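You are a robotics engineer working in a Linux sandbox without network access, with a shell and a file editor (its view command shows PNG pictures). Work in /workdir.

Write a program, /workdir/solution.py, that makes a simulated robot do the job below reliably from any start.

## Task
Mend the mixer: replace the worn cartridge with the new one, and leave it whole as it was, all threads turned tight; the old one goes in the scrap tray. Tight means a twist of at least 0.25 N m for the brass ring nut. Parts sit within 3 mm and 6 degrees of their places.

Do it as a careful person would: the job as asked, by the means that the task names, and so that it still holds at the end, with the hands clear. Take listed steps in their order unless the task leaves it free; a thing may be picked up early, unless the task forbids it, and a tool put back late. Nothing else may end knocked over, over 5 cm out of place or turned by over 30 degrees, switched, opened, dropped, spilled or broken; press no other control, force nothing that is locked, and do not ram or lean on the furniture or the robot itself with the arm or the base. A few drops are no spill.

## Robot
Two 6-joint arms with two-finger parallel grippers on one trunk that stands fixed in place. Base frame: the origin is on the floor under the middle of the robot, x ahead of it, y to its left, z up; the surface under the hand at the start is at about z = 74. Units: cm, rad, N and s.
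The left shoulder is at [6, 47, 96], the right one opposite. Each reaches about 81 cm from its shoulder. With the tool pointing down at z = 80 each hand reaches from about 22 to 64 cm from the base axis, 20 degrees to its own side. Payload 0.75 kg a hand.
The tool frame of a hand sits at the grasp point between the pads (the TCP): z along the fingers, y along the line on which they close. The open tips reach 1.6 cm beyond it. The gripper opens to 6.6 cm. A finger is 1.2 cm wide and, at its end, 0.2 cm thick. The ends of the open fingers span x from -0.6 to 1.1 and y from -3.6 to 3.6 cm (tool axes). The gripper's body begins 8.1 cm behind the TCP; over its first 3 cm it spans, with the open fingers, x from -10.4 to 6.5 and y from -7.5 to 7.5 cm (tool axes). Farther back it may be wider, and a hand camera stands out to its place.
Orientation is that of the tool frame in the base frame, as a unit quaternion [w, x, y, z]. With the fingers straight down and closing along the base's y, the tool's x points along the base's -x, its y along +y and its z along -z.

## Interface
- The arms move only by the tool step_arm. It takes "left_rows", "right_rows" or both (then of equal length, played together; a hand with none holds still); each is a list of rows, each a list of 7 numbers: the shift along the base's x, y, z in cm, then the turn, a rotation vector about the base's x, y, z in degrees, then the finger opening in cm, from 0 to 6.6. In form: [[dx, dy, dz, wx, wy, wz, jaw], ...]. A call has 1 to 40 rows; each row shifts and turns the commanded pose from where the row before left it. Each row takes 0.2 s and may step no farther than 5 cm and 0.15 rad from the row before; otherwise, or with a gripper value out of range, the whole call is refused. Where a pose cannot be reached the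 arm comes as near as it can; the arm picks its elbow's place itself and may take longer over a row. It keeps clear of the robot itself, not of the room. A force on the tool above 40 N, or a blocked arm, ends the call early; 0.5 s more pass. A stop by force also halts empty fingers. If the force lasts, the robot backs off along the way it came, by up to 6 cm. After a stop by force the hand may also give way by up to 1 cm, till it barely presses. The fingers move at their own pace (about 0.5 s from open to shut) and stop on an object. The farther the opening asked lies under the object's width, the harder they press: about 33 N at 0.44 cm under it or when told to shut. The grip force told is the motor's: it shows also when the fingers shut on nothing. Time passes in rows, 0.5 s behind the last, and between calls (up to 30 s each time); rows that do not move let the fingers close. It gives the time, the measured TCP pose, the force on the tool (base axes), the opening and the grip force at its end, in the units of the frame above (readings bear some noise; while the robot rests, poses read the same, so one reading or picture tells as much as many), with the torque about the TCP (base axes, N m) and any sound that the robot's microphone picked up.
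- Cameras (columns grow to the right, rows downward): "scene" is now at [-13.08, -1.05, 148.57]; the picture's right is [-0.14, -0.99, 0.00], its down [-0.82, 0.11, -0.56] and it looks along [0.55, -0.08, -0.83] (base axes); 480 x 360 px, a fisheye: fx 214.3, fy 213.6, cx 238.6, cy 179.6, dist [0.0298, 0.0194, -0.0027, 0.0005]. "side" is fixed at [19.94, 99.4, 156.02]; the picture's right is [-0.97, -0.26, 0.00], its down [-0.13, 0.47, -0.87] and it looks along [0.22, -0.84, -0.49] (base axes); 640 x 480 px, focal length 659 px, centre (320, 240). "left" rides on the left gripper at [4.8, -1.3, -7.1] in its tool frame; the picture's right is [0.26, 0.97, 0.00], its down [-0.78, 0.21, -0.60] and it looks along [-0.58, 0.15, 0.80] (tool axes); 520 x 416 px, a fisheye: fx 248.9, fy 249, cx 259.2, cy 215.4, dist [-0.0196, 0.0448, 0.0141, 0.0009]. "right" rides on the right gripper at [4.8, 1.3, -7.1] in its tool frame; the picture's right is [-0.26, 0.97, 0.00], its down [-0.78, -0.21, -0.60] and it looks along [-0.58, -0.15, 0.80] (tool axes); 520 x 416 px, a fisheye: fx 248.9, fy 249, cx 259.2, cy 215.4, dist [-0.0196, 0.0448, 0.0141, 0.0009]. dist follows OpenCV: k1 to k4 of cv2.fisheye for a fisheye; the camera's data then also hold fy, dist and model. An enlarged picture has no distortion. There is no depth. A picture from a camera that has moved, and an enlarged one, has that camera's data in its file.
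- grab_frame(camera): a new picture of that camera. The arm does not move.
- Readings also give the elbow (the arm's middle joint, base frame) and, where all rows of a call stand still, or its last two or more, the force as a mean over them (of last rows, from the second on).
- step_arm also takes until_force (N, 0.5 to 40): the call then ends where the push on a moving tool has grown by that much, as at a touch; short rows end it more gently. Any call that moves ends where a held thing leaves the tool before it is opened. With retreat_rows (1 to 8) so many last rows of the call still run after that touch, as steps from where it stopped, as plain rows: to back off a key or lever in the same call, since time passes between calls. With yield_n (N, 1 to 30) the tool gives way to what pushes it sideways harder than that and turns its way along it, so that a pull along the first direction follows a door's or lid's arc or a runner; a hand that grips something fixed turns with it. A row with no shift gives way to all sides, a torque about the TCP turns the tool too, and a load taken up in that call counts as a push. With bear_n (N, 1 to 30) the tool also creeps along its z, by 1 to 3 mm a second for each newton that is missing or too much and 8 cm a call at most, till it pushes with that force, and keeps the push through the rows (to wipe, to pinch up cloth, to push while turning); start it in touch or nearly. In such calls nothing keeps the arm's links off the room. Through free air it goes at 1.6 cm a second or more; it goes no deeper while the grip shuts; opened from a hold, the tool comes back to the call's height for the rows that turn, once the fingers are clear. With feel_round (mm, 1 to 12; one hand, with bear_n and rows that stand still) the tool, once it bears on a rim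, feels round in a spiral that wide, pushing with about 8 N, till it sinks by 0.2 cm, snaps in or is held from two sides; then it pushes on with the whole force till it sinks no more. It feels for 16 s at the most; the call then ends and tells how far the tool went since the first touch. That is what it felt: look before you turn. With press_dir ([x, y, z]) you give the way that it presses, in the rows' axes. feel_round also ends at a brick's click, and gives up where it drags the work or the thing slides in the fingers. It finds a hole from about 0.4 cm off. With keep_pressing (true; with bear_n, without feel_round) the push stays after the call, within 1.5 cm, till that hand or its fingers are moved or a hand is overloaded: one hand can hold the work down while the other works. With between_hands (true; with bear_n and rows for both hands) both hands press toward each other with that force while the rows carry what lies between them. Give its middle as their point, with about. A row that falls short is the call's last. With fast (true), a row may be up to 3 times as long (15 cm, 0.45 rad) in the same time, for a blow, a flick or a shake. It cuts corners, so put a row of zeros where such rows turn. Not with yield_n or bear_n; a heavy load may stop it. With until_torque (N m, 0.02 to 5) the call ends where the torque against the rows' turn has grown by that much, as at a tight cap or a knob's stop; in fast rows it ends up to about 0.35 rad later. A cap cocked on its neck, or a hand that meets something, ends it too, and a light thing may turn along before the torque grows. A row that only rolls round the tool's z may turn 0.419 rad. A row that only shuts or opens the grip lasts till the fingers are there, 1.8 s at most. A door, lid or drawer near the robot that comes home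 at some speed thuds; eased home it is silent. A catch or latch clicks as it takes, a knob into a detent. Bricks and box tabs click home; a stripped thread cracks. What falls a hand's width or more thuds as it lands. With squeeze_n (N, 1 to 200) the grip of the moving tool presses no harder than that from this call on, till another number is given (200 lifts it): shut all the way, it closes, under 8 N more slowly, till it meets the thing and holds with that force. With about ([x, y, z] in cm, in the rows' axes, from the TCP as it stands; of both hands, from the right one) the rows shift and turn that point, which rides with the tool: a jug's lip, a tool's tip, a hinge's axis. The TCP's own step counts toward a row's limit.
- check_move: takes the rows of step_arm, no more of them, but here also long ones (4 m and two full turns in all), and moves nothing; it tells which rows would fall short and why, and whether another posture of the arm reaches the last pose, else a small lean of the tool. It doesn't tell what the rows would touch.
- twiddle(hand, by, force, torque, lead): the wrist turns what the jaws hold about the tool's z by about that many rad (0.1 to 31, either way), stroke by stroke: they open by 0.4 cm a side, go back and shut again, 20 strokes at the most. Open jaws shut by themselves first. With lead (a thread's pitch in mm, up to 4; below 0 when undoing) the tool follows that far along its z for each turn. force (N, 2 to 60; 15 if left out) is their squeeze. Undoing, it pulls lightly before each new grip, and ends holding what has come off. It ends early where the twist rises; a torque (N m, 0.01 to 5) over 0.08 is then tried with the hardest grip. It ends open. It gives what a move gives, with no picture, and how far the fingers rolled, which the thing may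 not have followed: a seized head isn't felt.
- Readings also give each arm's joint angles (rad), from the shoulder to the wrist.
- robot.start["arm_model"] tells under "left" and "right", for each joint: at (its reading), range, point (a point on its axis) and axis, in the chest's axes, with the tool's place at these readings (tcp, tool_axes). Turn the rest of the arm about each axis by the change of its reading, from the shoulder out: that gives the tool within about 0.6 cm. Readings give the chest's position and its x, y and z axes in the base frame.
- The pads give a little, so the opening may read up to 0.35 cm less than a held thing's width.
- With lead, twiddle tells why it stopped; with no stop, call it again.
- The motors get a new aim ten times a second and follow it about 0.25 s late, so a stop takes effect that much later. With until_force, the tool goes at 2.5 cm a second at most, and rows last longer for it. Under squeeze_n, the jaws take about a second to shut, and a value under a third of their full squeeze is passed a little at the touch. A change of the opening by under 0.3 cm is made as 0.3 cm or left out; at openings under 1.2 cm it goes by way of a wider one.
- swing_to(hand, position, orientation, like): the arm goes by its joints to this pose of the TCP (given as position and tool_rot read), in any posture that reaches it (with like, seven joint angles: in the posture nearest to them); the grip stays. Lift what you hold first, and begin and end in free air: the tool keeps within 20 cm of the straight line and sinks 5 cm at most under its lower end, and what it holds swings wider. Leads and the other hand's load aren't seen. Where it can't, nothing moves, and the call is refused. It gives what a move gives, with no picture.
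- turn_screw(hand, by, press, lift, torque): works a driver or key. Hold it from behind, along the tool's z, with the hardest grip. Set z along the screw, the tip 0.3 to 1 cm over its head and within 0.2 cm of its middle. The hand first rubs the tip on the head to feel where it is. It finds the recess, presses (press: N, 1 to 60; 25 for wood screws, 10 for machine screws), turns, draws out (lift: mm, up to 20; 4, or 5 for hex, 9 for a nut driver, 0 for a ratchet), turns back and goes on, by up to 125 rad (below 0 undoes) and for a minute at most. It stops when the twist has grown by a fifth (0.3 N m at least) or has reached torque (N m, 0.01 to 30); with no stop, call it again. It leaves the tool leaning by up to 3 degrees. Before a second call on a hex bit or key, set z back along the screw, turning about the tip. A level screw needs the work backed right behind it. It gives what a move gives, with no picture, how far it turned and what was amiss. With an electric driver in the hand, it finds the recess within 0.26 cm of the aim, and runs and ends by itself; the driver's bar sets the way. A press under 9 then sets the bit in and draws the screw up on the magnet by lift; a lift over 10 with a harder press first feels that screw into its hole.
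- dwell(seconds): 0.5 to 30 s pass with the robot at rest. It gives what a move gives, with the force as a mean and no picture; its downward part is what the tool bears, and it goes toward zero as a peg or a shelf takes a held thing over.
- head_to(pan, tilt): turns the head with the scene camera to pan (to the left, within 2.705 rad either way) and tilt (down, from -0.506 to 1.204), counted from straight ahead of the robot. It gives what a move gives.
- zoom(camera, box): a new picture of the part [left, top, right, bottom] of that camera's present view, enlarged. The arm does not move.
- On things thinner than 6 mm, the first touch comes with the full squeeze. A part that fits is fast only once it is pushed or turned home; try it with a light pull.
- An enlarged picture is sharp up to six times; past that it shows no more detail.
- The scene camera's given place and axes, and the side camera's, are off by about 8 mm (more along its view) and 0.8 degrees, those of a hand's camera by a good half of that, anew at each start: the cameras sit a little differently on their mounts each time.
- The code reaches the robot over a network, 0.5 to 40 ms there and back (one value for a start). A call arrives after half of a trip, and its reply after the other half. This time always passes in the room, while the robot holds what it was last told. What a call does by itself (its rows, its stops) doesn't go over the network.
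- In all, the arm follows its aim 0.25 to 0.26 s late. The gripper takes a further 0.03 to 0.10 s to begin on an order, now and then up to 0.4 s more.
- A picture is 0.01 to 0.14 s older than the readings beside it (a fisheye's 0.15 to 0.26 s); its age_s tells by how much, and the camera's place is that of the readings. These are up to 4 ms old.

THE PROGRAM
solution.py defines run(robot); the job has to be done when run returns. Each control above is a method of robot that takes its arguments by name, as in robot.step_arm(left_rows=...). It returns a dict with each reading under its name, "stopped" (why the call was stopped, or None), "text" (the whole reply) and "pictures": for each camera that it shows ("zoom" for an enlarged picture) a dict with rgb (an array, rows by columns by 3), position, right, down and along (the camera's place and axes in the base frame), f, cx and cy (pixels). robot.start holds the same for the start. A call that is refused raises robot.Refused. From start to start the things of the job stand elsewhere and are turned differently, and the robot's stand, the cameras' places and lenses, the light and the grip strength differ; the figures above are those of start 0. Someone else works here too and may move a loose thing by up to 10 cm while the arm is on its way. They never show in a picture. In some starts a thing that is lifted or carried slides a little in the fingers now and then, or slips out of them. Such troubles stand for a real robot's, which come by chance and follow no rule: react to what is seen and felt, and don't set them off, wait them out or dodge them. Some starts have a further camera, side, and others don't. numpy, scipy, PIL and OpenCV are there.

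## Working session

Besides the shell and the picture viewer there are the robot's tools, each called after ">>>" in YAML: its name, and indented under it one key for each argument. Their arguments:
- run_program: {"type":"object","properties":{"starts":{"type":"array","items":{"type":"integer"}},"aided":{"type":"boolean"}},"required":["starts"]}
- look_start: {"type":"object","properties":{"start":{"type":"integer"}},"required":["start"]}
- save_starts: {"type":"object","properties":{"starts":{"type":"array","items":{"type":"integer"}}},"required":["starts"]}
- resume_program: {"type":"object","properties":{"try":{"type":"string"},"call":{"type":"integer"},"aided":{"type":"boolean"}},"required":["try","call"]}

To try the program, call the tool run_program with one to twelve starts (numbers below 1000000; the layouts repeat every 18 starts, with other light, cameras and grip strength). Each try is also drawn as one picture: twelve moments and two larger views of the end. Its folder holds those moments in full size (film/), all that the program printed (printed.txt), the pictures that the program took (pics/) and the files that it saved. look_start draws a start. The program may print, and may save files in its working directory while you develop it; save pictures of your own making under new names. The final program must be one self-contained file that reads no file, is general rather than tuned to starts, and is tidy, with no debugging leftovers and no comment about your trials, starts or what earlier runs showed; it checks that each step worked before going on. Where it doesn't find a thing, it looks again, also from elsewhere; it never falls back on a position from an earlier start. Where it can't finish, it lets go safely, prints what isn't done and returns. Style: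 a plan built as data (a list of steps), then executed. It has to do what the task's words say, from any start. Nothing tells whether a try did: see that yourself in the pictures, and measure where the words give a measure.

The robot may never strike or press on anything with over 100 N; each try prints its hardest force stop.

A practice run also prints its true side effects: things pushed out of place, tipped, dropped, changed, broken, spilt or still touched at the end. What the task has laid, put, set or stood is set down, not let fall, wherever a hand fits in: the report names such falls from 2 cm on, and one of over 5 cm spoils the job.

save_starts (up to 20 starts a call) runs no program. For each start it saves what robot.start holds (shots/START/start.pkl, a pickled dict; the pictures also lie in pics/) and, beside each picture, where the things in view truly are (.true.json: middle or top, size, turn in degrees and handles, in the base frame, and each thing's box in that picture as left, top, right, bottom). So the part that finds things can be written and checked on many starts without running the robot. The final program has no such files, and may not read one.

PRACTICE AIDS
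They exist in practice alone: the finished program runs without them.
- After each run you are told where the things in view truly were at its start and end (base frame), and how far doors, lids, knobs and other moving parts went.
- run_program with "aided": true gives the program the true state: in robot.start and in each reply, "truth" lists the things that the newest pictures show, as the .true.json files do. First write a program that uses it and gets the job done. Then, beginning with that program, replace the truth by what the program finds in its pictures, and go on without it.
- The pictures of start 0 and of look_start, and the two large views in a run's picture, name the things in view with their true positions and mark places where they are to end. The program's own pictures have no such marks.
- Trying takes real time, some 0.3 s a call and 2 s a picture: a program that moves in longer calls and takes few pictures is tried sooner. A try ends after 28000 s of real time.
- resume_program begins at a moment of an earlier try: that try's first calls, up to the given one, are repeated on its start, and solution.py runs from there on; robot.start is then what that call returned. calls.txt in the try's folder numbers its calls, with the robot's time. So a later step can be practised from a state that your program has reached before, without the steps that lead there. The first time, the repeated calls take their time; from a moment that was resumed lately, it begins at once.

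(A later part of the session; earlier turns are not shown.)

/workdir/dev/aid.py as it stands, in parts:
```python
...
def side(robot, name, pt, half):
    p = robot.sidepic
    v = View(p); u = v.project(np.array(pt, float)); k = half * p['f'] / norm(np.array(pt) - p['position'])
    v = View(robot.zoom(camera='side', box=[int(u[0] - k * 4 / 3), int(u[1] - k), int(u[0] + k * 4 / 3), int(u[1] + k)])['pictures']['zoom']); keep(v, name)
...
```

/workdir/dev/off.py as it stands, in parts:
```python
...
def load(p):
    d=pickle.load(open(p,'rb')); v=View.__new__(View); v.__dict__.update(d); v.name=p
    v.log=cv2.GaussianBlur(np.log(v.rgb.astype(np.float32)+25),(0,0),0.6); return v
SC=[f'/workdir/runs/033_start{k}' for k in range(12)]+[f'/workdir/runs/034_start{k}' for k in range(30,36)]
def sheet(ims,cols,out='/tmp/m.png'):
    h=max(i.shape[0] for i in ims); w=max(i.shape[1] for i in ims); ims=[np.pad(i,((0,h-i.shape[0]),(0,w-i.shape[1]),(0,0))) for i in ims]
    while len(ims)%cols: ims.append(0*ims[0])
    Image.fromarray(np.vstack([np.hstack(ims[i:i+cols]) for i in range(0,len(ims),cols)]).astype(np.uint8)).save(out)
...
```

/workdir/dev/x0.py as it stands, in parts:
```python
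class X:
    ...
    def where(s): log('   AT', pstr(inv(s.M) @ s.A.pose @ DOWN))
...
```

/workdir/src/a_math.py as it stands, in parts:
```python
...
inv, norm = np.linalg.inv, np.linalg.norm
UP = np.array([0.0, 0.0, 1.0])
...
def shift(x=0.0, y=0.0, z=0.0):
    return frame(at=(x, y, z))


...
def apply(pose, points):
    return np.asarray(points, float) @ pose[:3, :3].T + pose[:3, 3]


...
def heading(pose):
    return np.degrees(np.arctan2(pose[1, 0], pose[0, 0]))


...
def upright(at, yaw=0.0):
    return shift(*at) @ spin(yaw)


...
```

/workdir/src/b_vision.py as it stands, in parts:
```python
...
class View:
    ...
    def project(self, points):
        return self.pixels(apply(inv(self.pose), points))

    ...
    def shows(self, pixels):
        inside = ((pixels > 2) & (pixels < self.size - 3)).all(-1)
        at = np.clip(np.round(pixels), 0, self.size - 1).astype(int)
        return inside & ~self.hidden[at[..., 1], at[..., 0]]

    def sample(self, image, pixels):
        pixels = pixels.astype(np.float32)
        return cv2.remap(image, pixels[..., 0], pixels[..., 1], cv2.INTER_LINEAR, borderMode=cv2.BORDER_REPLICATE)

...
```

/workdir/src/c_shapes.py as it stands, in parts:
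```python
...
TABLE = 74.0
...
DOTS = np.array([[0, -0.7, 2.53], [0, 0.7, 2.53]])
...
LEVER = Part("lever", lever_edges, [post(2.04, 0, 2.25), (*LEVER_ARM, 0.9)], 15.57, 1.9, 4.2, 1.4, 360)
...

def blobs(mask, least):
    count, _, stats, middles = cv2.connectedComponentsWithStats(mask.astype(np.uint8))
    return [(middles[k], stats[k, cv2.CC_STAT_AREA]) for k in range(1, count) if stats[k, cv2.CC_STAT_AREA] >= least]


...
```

View /tmp/m.png

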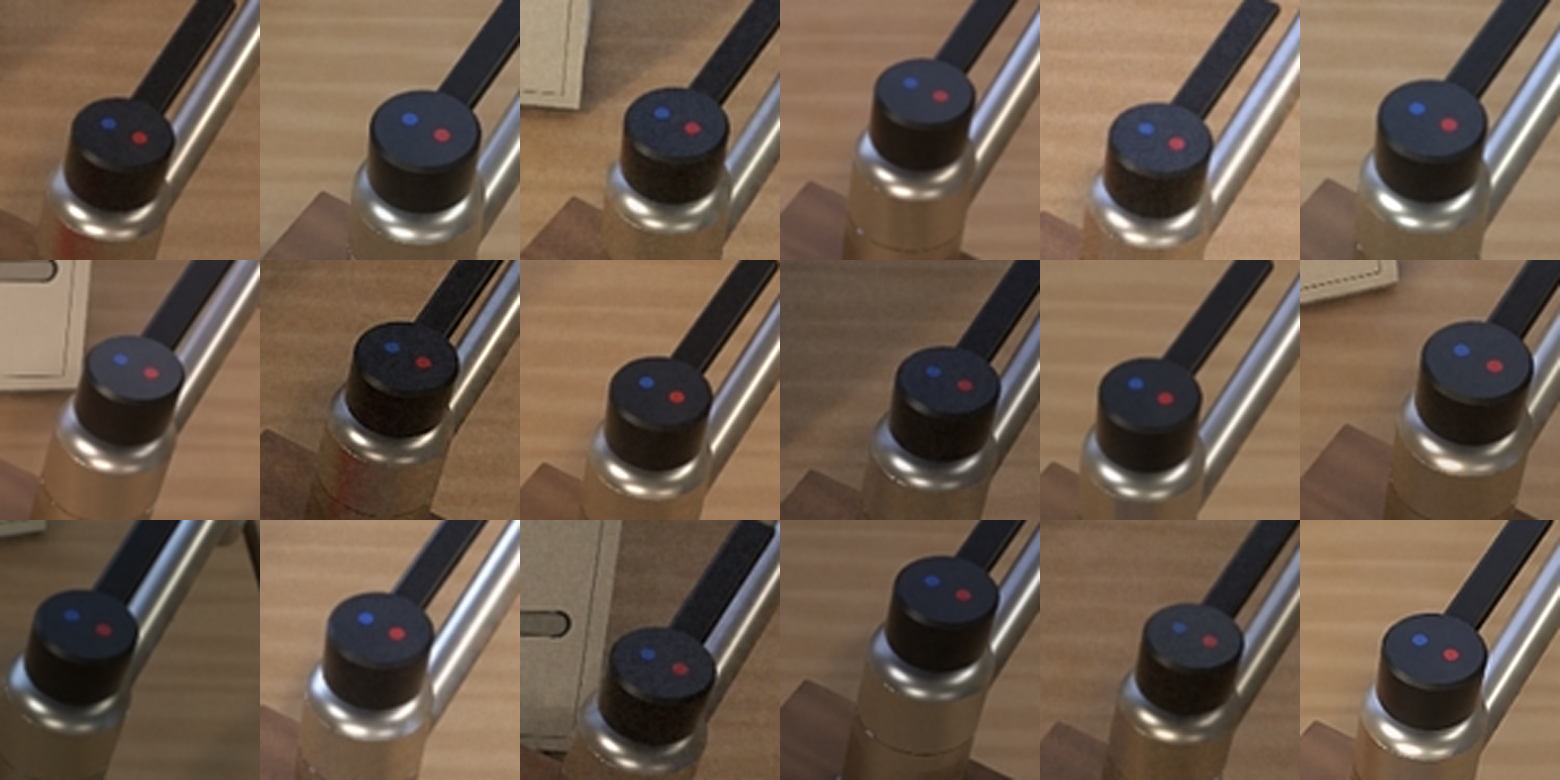

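```bash
cd /workdir && python3 - <<'EOF'
s=open('src/c_shapes.py').read()
s=s[:s.index('def blobs')].rstrip()+'\n'
open('src/c_shapes.py','w').write(s)
EOF
cat > src/cc_find.py <<'EOF'


# ---------------------------------------------------------------- finding things by their colour

BLUE, RED, YELLOW, LIGHT = np.array([[-1, 0, 1], [1, -1, 0], [-0.3, 1.3, -1], [0.33, 0.33, 0.33]], np.float32)


class Chart:
    """A picture laid flat on a level plane, as a square of cells."""

    def __init__(self, view, middle, half, cell):
        steps, self.cell = np.arange(-half, half + cell / 2, cell), cell
        self.points = np.stack(np.meshgrid(steps, steps, [0.0], indexing="ij"), -1)[:, :, 0] + middle
        pixels = view.project(self.points)
        self.seen, self.log = view.shows(pixels), view.sample(view.log, pixels)

    def disc(self, outer, inner=-1.0):
        steps = np.arange(-int(outer / self.cell), int(outer / self.cell) + 1) * self.cell
        off = np.hypot(*np.meshgrid(steps, steps))
        return ((off <= outer) & (off >= inner)).astype(np.uint8)

    def mean(self, tint, outer, inner=-1.0):
        """A tint's mean over a disc or ring round each cell; not a number where little of that is seen."""
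        kernel, seen = self.disc(outer, inner).astype(np.float32), self.seen.astype(np.float32)
        total, share = (cv2.filter2D(a, -1, kernel / kernel.sum()) for a in (self.log @ tint * seen, seen))
        return np.where(share > 0.45, total / np.maximum(share, 0.45), np.nan)

    def peaks(self, merit, least, apart, count):
        merit, found = np.nan_to_num(merit, nan=-9), []
        while len(found) < count and merit.max() > least:
            at = np.unravel_index(merit.argmax(), merit.shape)
            found.append((merit[at], self.points[at]))
            merit[norm(self.points - self.points[at], axis=-1) < apart] = -9
        return found

    def patches(self, mask, thinnest):
        """The joined areas of a mask, without what is thinner than so many cm; the largest first."""
        mask = cv2.morphologyEx((mask & self.seen).astype(np.uint8), cv2.MORPH_OPEN, self.disc(thinnest / 2))
        count, labels = cv2.connectedComponents(mask)
        return sorted((labels == k for k in range(1, count)), key=lambda patch: -patch.sum())


def lever_guesses(view, middle, half):
    """Poses of a lever standing at the height of middle, by its red and its blue dot."""
    chart = Chart(view, middle + UP * DOTS[0, 2], half, 0.1)
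    dull = np.nanpercentile(chart.mean(LIGHT, 1.0), 70) - chart.mean(LIGHT, 0.9, 0.45)
    red, blue = (chart.peaks(np.minimum(chart.mean(tint, 0.25) - chart.mean(tint, 0.9, 0.45), dull + 0.1), 0.12, 0.7, 25)
                 for tint in (RED, BLUE))
    pairs = sorted(((one * other, a, b) for one, a in red for other, b in blue if 1.1 < norm(a - b) < 1.75),
                   key=lambda pair: -pair[0])
    return [upright((a + b) / 2 - UP * DOTS[0, 2], np.degrees(np.arctan2(*(b - a)[1::-1])) - 90) for _, a, b in pairs[:3]]


def table_outline(chart, near):
    """Corners of the even wooden surface round a point."""
    smooth = cv2.GaussianBlur(chart.log, (0, 0), 0.5 / chart.cell)
    slope = np.sqrt(sum((rate ** 2).sum(-1) for rate in np.gradient(smooth, chart.cell, axis=(0, 1))) / 3)
    off = norm(chart.points - near, axis=-1)
    wood = np.median(smooth[chart.seen & (off < 25) & (slope < 0.03)], axis=0)
    even = (slope < 0.055) & (abs((smooth - wood) @ BLUE) < 0.17) & ((smooth - wood) @ LIGHT > -0.55)
    patch = max(chart.patches(even, 5), key=lambda one: (one & (off < 30)).sum())
    return cv2.convexHull(chart.points[patch][:, :2].astype(np.float32))
EOF
cat > /tmp/t.py <<'EOF'
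exec(open('/workdir/dev/off.py').read())
ims=[]
for d in SC:
    v=load(d+'/R.pkl'); T=np.array(v.truth['dome cover']['centre'][:2]); t=time.time()
    gs=lever_guesses(v,np.array([42,-15,TABLE+LEVER.home]),25)
    v=load(d+'/all.pkl'); m=np.r_[gs[0][:2,3],TABLE]; c=Chart(v,np.array([45,0,TABLE]),42,.4); H=table_outline(c,m)
    im=np.clip(np.exp(c.log)-25,0,255).astype(np.uint8).copy(); P=((H[:,0]-c.points[0,0,:2])/c.cell).astype(np.int32)[:,::-1]
    cv2.polylines(im,[P],True,(0,255,0)); ims.append(cv2.resize(im[::-1,::-1],None,fx=1.4,fy=1.4))
    print(d[-7:],*[f'{g[:2,3]-T} {heading(g):.0f}' for g in gs],f'{time.time()-t:.1f}s',H[:,0].min(0)-m[:2])
sheet(ims,6)
EOF
python3 /tmp/t.py
```

```text
_start0 [-0.95  0.6 ] -30 2.0s [-15.65   8.4 ]
_start1 [-0.65 -1.15] -39 [ 13.8 -17.7] 60 [  4.95 -29.15] -21 1.7s [-14.15 -15.85]
_start2 [-0.4 -0.9] -34 [ 12.7 -16.8] 59 [  1.9 -23. ] 130 2.1s [-16.2 -14.9]
_start3 [ 1.35 -0.5 ] -30 [  3.3  -22.05] 133 [ 14.05 -15.5 ] 58 1.8s [-17.75 -14.7 ]
_start4 [-1.2   0.75] -36 [  3.1 -25.1] -18 [  1.45 -20.25] 129 1.7s [  7.8  -14.75]
_start5 [-0.2  0. ] -34 [ 14.35 -16.1 ] 58 [  3.55 -22.5 ] 128 1.3s [  7. -15.]
_start6 [0.3 0. ] -34 [ 15.85 -13.2 ] 24 [ 15.85 -12.85] 38 1.2s [-15.9  -8.8]
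_start7 [ 1.05 -0.5 ] -37 [-20.6    7.45] 20 [  5.35 -16.25] -21 1.2s [-16.05  13.5 ]
_start8 [-1.   -0.15] -36 [  1.65 -21.9 ] 62 [ 12.05 -14.9 ] 54 1.4s [-15.6  -15.05]
_start9 [-0.35 -1.25] -39 [ 15.45 -15.65] 52 [ 12.3  -15.45] 60 1.9s [-16.85 -15.75]
start10 [-1.    0.95] -36 [  9.  -32.7] 67 [  7.75 -32.45] 15 1.5s [-15.6  -14.35]
start11 [ 0.8 -1.7] -34 [-17.85  12.  ] 48 [  5.   -24.55] 66 1.4s [-14.8   2.5]
start30 [0.55 2.  ] -30 [ 14.1  -10.75] 60 [  6.05 -13.3 ] -23 1.4s [-16.75 -15.2 ]
start31 [0.3  0.55] -36 [ 13.55 -14.6 ] 58 [-16.55  13.4 ] 153 1.4s [-16.5  -14.95]
start32 [-1.5   0.05] -36 [-17.25  16.1 ] 52 [ 12.2  -12.85] 55 1.6s [-15.9    9.15]
start33 [ 2.65 -1.6 ] -37 [  6.   -17.75] -25 [  3.95 -20.85] 72 1.8s [-17.45 -16.2 ]
start34 [-0.05 -0.7 ] -30 [  1.7  -21.75] 63 [  1.6  -20.85] 133 1.8s [  7.25 -15.1 ]
start35 [-0.8  0.1] -34 [-21.95   5.6 ] 42 [ 12.85 -14.95] 62 1.7s [-16.2 -14.9]
```

View /tmp/m.png

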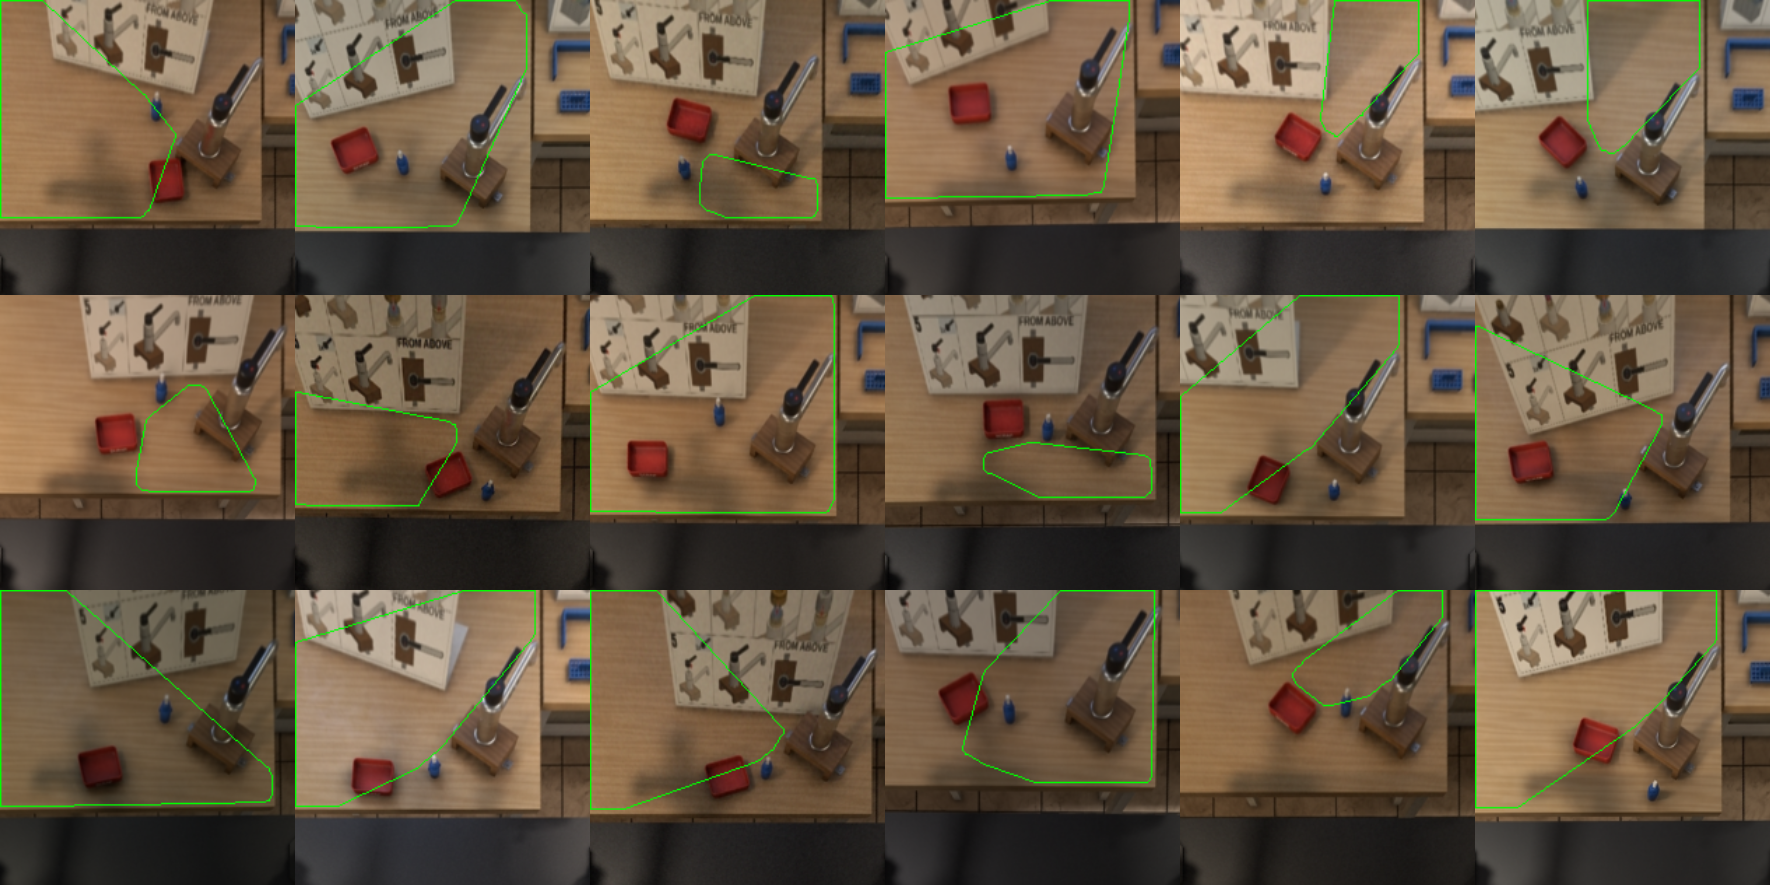

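```bash
cd /workdir && python3 - <<'EOF'
s=open('src/cc_find.py').read()
s=s[:s.index('def table_outline')]+'''def nearest_border(view, start, way, swing, stretch):
    """The nearest long straight edge on the table from a point, going roughly a given way.

    It may lie anywhere within stretch to either side. The result stands on it, with x pointing on.
    """
    out, along, best = np.arange(8, 46, 0.3), np.arange(*stretch), (np.inf, None)
    grid = np.stack(np.meshgrid(out, along, [0.0], indexing="ij"), -1)[:, :, 0]
    for angle in way + np.arange(-swing, swing + 0.1, 1.5):
        pixels = view.project(apply(upright(start, angle), grid))
        colours = view.sample(view.log, pixels)
        step = norm(colours[4:] - colours[:-4], axis=-1) * view.shows(pixels[2:-2])
        level = np.percentile(np.lib.stride_tricks.sliding_window_view(step, 22, axis=1), 20, axis=-1)
        for k in np.flatnonzero(level.max(1) > 0.13)[:1]:
            k += level[k:k + 4].max(1).argmax()
            pose = upright(start, angle) @ shift(out[k + 2])
            merit = out[k + 2] / np.cos(np.radians(angle - way)) - 40 * np.minimum(step[k], 0.2).mean()
            best = min(best, (merit, pose), key=lambda one: one[0])
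    return best[1]
'''
open('src/cc_find.py','w').write(s)
EOF
cat > /tmp/t.py <<'EOF'
exec(open('/workdir/dev/off.py').read())
ims=[]
for d in SC:
    v=load(d+'/R.pkl'); T=np.array(v.truth['dome cover']['centre'][:2])
    gs=lever_guesses(v,np.array([*T,TABLE+LEVER.home]),6); t=time.time()
    v=load(d+'/all.pkl'); m=np.r_[gs[0][:2,3],TABLE]; c=Chart(v,np.array([45,0,TABLE]),42,.4)
    im=np.clip(np.exp(c.log)-25,0,255).astype(np.uint8).copy(); o=[]
    for st,way,sw,stretch in ((m,180,4.5,(-35,12)),(m,-90,4.5,(-15,15)),(m,90,4.5,(-15,15)),(m+[-3,25,0],0,24,(-25,25))):
        B=nearest_border(v,st,way,sw,stretch)
        if B is None: o.append('none'); continue
        P=((apply(B,[(0,-80,0),(0,80,0)])[:,:2]-c.points[0,0,:2])/c.cell).round().astype(np.int32)[:,::-1]; cv2.polylines(im,[P],False,(0,255,0)); o.append(f'{norm(B[:3,3]-st):.1f}/{heading(B):.0f}')
    ims.append(cv2.resize(im[::-1,::-1],None,fx=1.4,fy=1.4))
    print(d[-7:],*o,f'{time.time()-t:.1f}s')
sheet(ims,6)
EOF
python3 /tmp/t.py
```

```text
_start0 9.8/-179 16.1/-90 none 24.2/-3 0.2s
_start1 15.5/180 17.0/-90 none 10.1/-21 0.2s
_start2 17.3/180 16.1/-90 23.9/93 8.9/3 0.2s
_start3 13.4/180 16.7/-90 none 14.3/-20 0.2s
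_start4 9.5/180 16.1/-90 none 14.6/-15 0.2s
_start5 14.9/180 16.1/-92 20.0/93 18.5/-10 0.3s
_start6 17.0/180 16.1/-92 none 17.6/0 0.2s
_start7 9.8/-176 16.1/-92 8.9/88 11.9/-3 0.2s
_start8 16.4/180 16.1/-90 none 16.7/-4 0.2s
_start9 13.7/178 17.0/-90 32.3/86 8.6/-22 0.2s
start10 10.4/-176 15.8/-92 none 20.0/-3 0.2s
start11 10.7/178 16.7/-90 none 10.4/2 0.2s
start30 17.3/-179 16.1/-90 none 19.4/-2 0.3s
start31 17.6/-179 16.4/-90 none 21.5/-21 0.3s
start32 8.6/-176 16.4/-90 none 11.6/10 0.3s
start33 18.5/180 16.7/-90 none 8.6/20 0.3s
start34 13.1/178 16.4/-90 none 11.6/-22 0.3s
start35 17.0/-179 16.1/-90 none 9.5/2 0.3s
```

View /tmp/m.png

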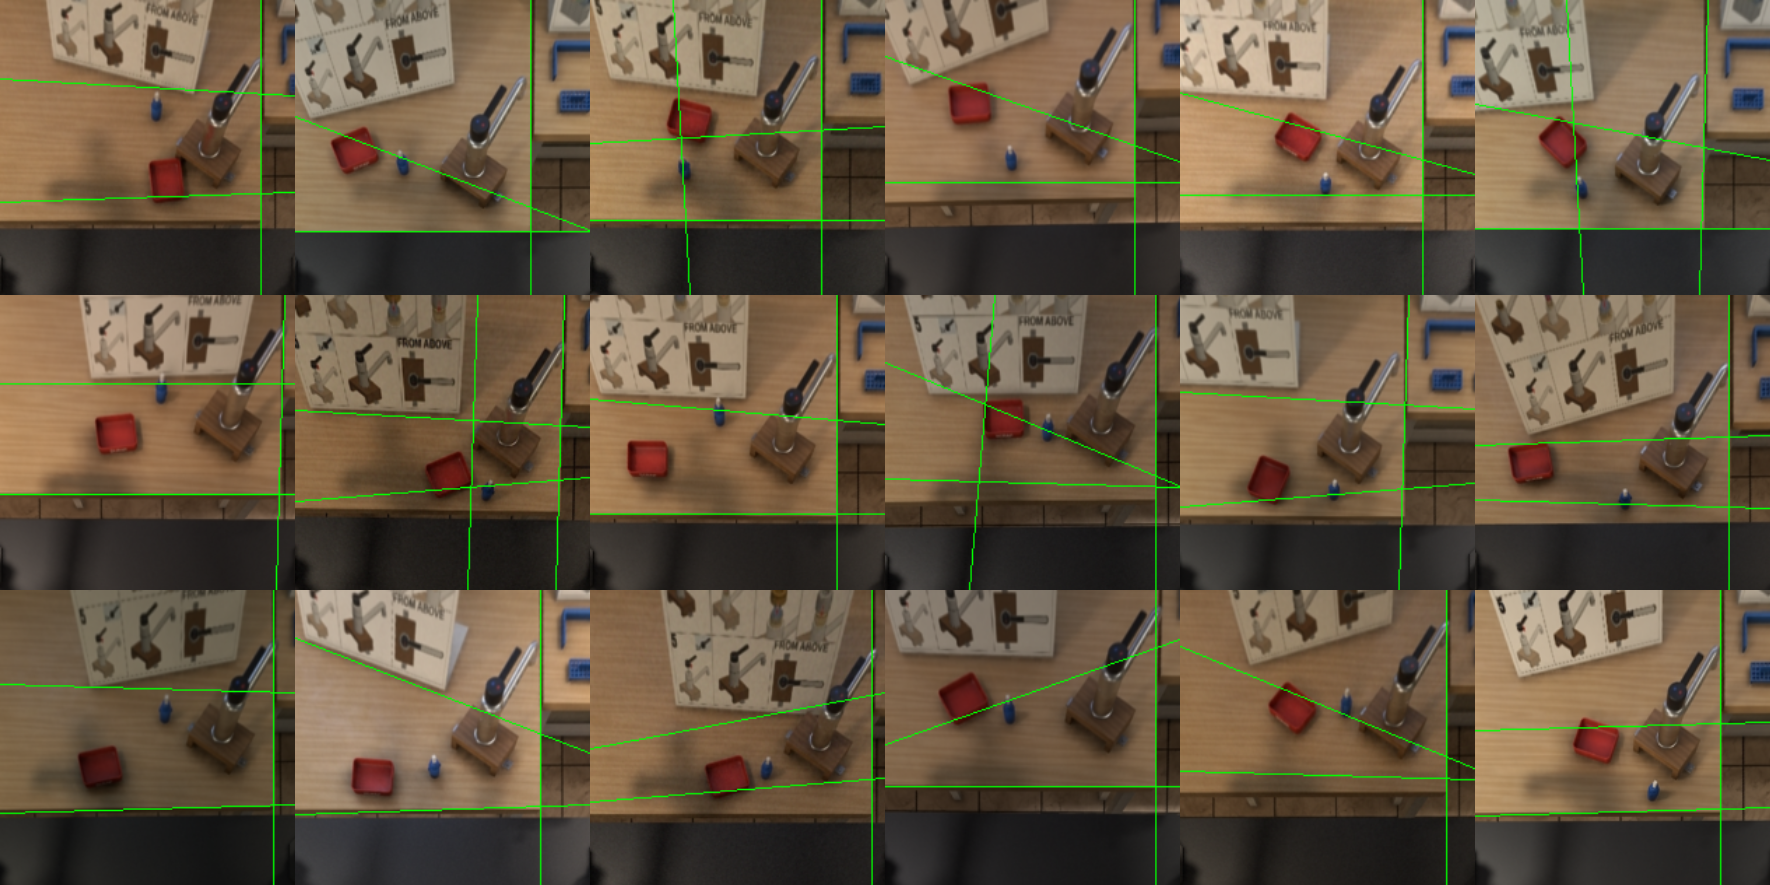

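```bash
cd /workdir && python3 - <<'EOF'
s=open('src/cc_find.py').read()
s=s[:s.index('def nearest_border')]+'''def nearest_border(view, start, way, swing, stretch, tint):
    """The nearest long straight edge on the table at which a tint jumps, going from a point roughly a given way.

    It is looked for within stretch to the sides. The result stands on it, with x pointing on.
    """
    out, found = np.arange(5, 46, 0.3), []
    grid = np.stack(np.meshgrid(out, np.arange(*stretch), [0.0], indexing="ij"), -1)[:, :, 0]
    for angle in way + np.arange(-swing, swing + 0.1, 1.0):
        pixels = view.project(apply(upright(start, angle), grid))
        values = view.sample(view.log, pixels) @ tint
        jump = (values[4:] - values[:-4]) * view.shows(pixels[2:-2])
        level = np.percentile(np.lib.stride_tricks.sliding_window_view(jump, 26, axis=1), 25, axis=-1).max(1)
        found += [(out[k + 2], np.clip(jump[k], 0, 2).mean(), angle) for k in np.flatnonzero(level > 1)]
    if not found:
        return None
    off, _, angle = max((one for one in found if one[0] < min(found)[0] + 2), key=lambda one: one[1])
    return upright(start, angle) @ shift(off)
'''
open('src/cc_find.py','w').write(s)
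EOF
sed -i 's/for st,way,sw,stretch in .*/for st,way,sw,stretch,tint in ((m,180,4,(-35,12),-LIGHT\/.2),(m,-90,4,(-15,15),-LIGHT\/.2),(m,90,4,(-15,15),-LIGHT\/.2),(m+[-3,25,0],0,24,(-25,25),BLUE\/.09)):/; s/sw,stretch)$/sw,stretch,tint)/' /tmp/t.py; python3 /tmp/t.py
```

```text
_start0 17.0/179 16.1/-90 none 26.9/-14 0.4s
_start1 15.5/179 17.0/-90 none 24.2/13 0.4s
_start2 17.6/179 16.1/-89 none 23.6/-8 0.4s
_start3 17.6/-179 16.7/-88 none 24.5/21 0.4s
_start4 17.3/179 16.1/-90 none 21.8/-2 0.4s
_start5 15.2/179 16.4/-89 none 23.9/6 0.4s
_start6 16.7/180 16.1/-89 none 19.4/1 0.4s
_start7 17.6/179 16.1/-91 none 13.4/-3 0.4s
_start8 17.0/179 16.1/-91 none 20.0/-3 0.4s
_start9 18.2/180 17.0/-90 none 14.6/-1 0.3s
start10 17.0/179 16.1/-90 none 23.0/-1 0.4s
start11 16.1/180 17.0/-89 none 16.1/16 0.4s
start30 17.6/180 16.7/-87 none 21.5/10 0.4s
start31 17.6/180 16.4/-90 none 22.7/-21 0.4s
start32 17.0/180 16.7/-88 none 15.5/-3 0.4s
start33 18.8/179 16.7/-92 none 21.5/-1 0.4s
start34 17.3/180 16.4/-90 none 25.1/16 0.4s
start35 17.3/180 16.1/-90 none 27.2/13 0.4s
```

View /tmp/m.png

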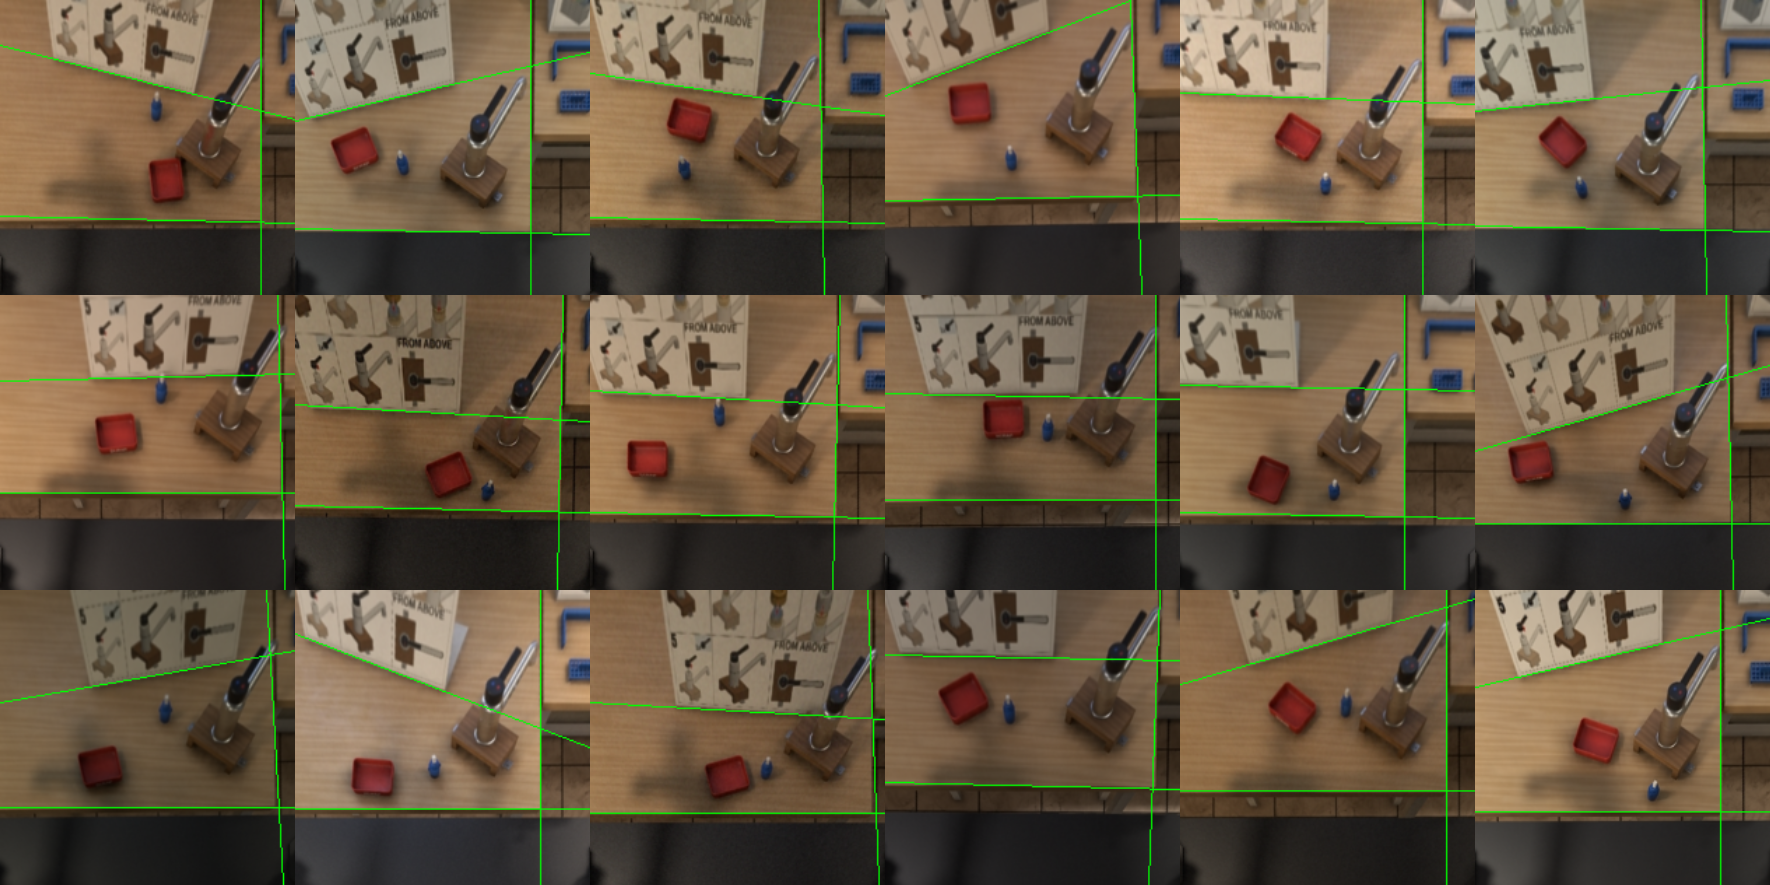

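```bash
cd /workdir && ls && cat build.sh && wc -l src/*.py dev/*.py
```

```text
__pycache__
build.sh
dev
mont.py
pics
runs
shots
solution.py
src
start0
#!/bin/bash
cd /workdir; cat src/*.py "$@" > solution.py; python3 -m py_compile solution.py
   93 src/a_math.py
  235 src/b_vision.py
  140 src/c_shapes.py
   70 src/cc_find.py
  233 src/d_arm.py
   63 dev/aid.py
   74 dev/ba.py
   42 dev/ba1.py
   47 dev/ba_m.py
   26 dev/ba_m2.py
   24 dev/cal1.py
   27 dev/cal2.py
   10 dev/cal3.py
   27 dev/e1.py
   32 dev/e2.py
   19 dev/e3.py
   22 dev/e4.py
   18 dev/e5.py
    9 dev/e6.py
    8 dev/e7.py
   10 dev/e8.py
   26 dev/fing1.py
   32 dev/fing2.py
   14 dev/fing3.py
   14 dev/fr1.py
   13 dev/fr2.py
   43 dev/geo1.py
   28 dev/geo2.py
   19 dev/kin.py
   10 dev/lg.py
   54 dev/lib0.py
   17 dev/off.py
   15 dev/ortho.py
   16 dev/plot.py
   12 dev/plotrec.py
   10 dev/s1.py
  124 dev/track.py
   57 dev/vis0.py
   31 dev/x0.py
 1764 total
```

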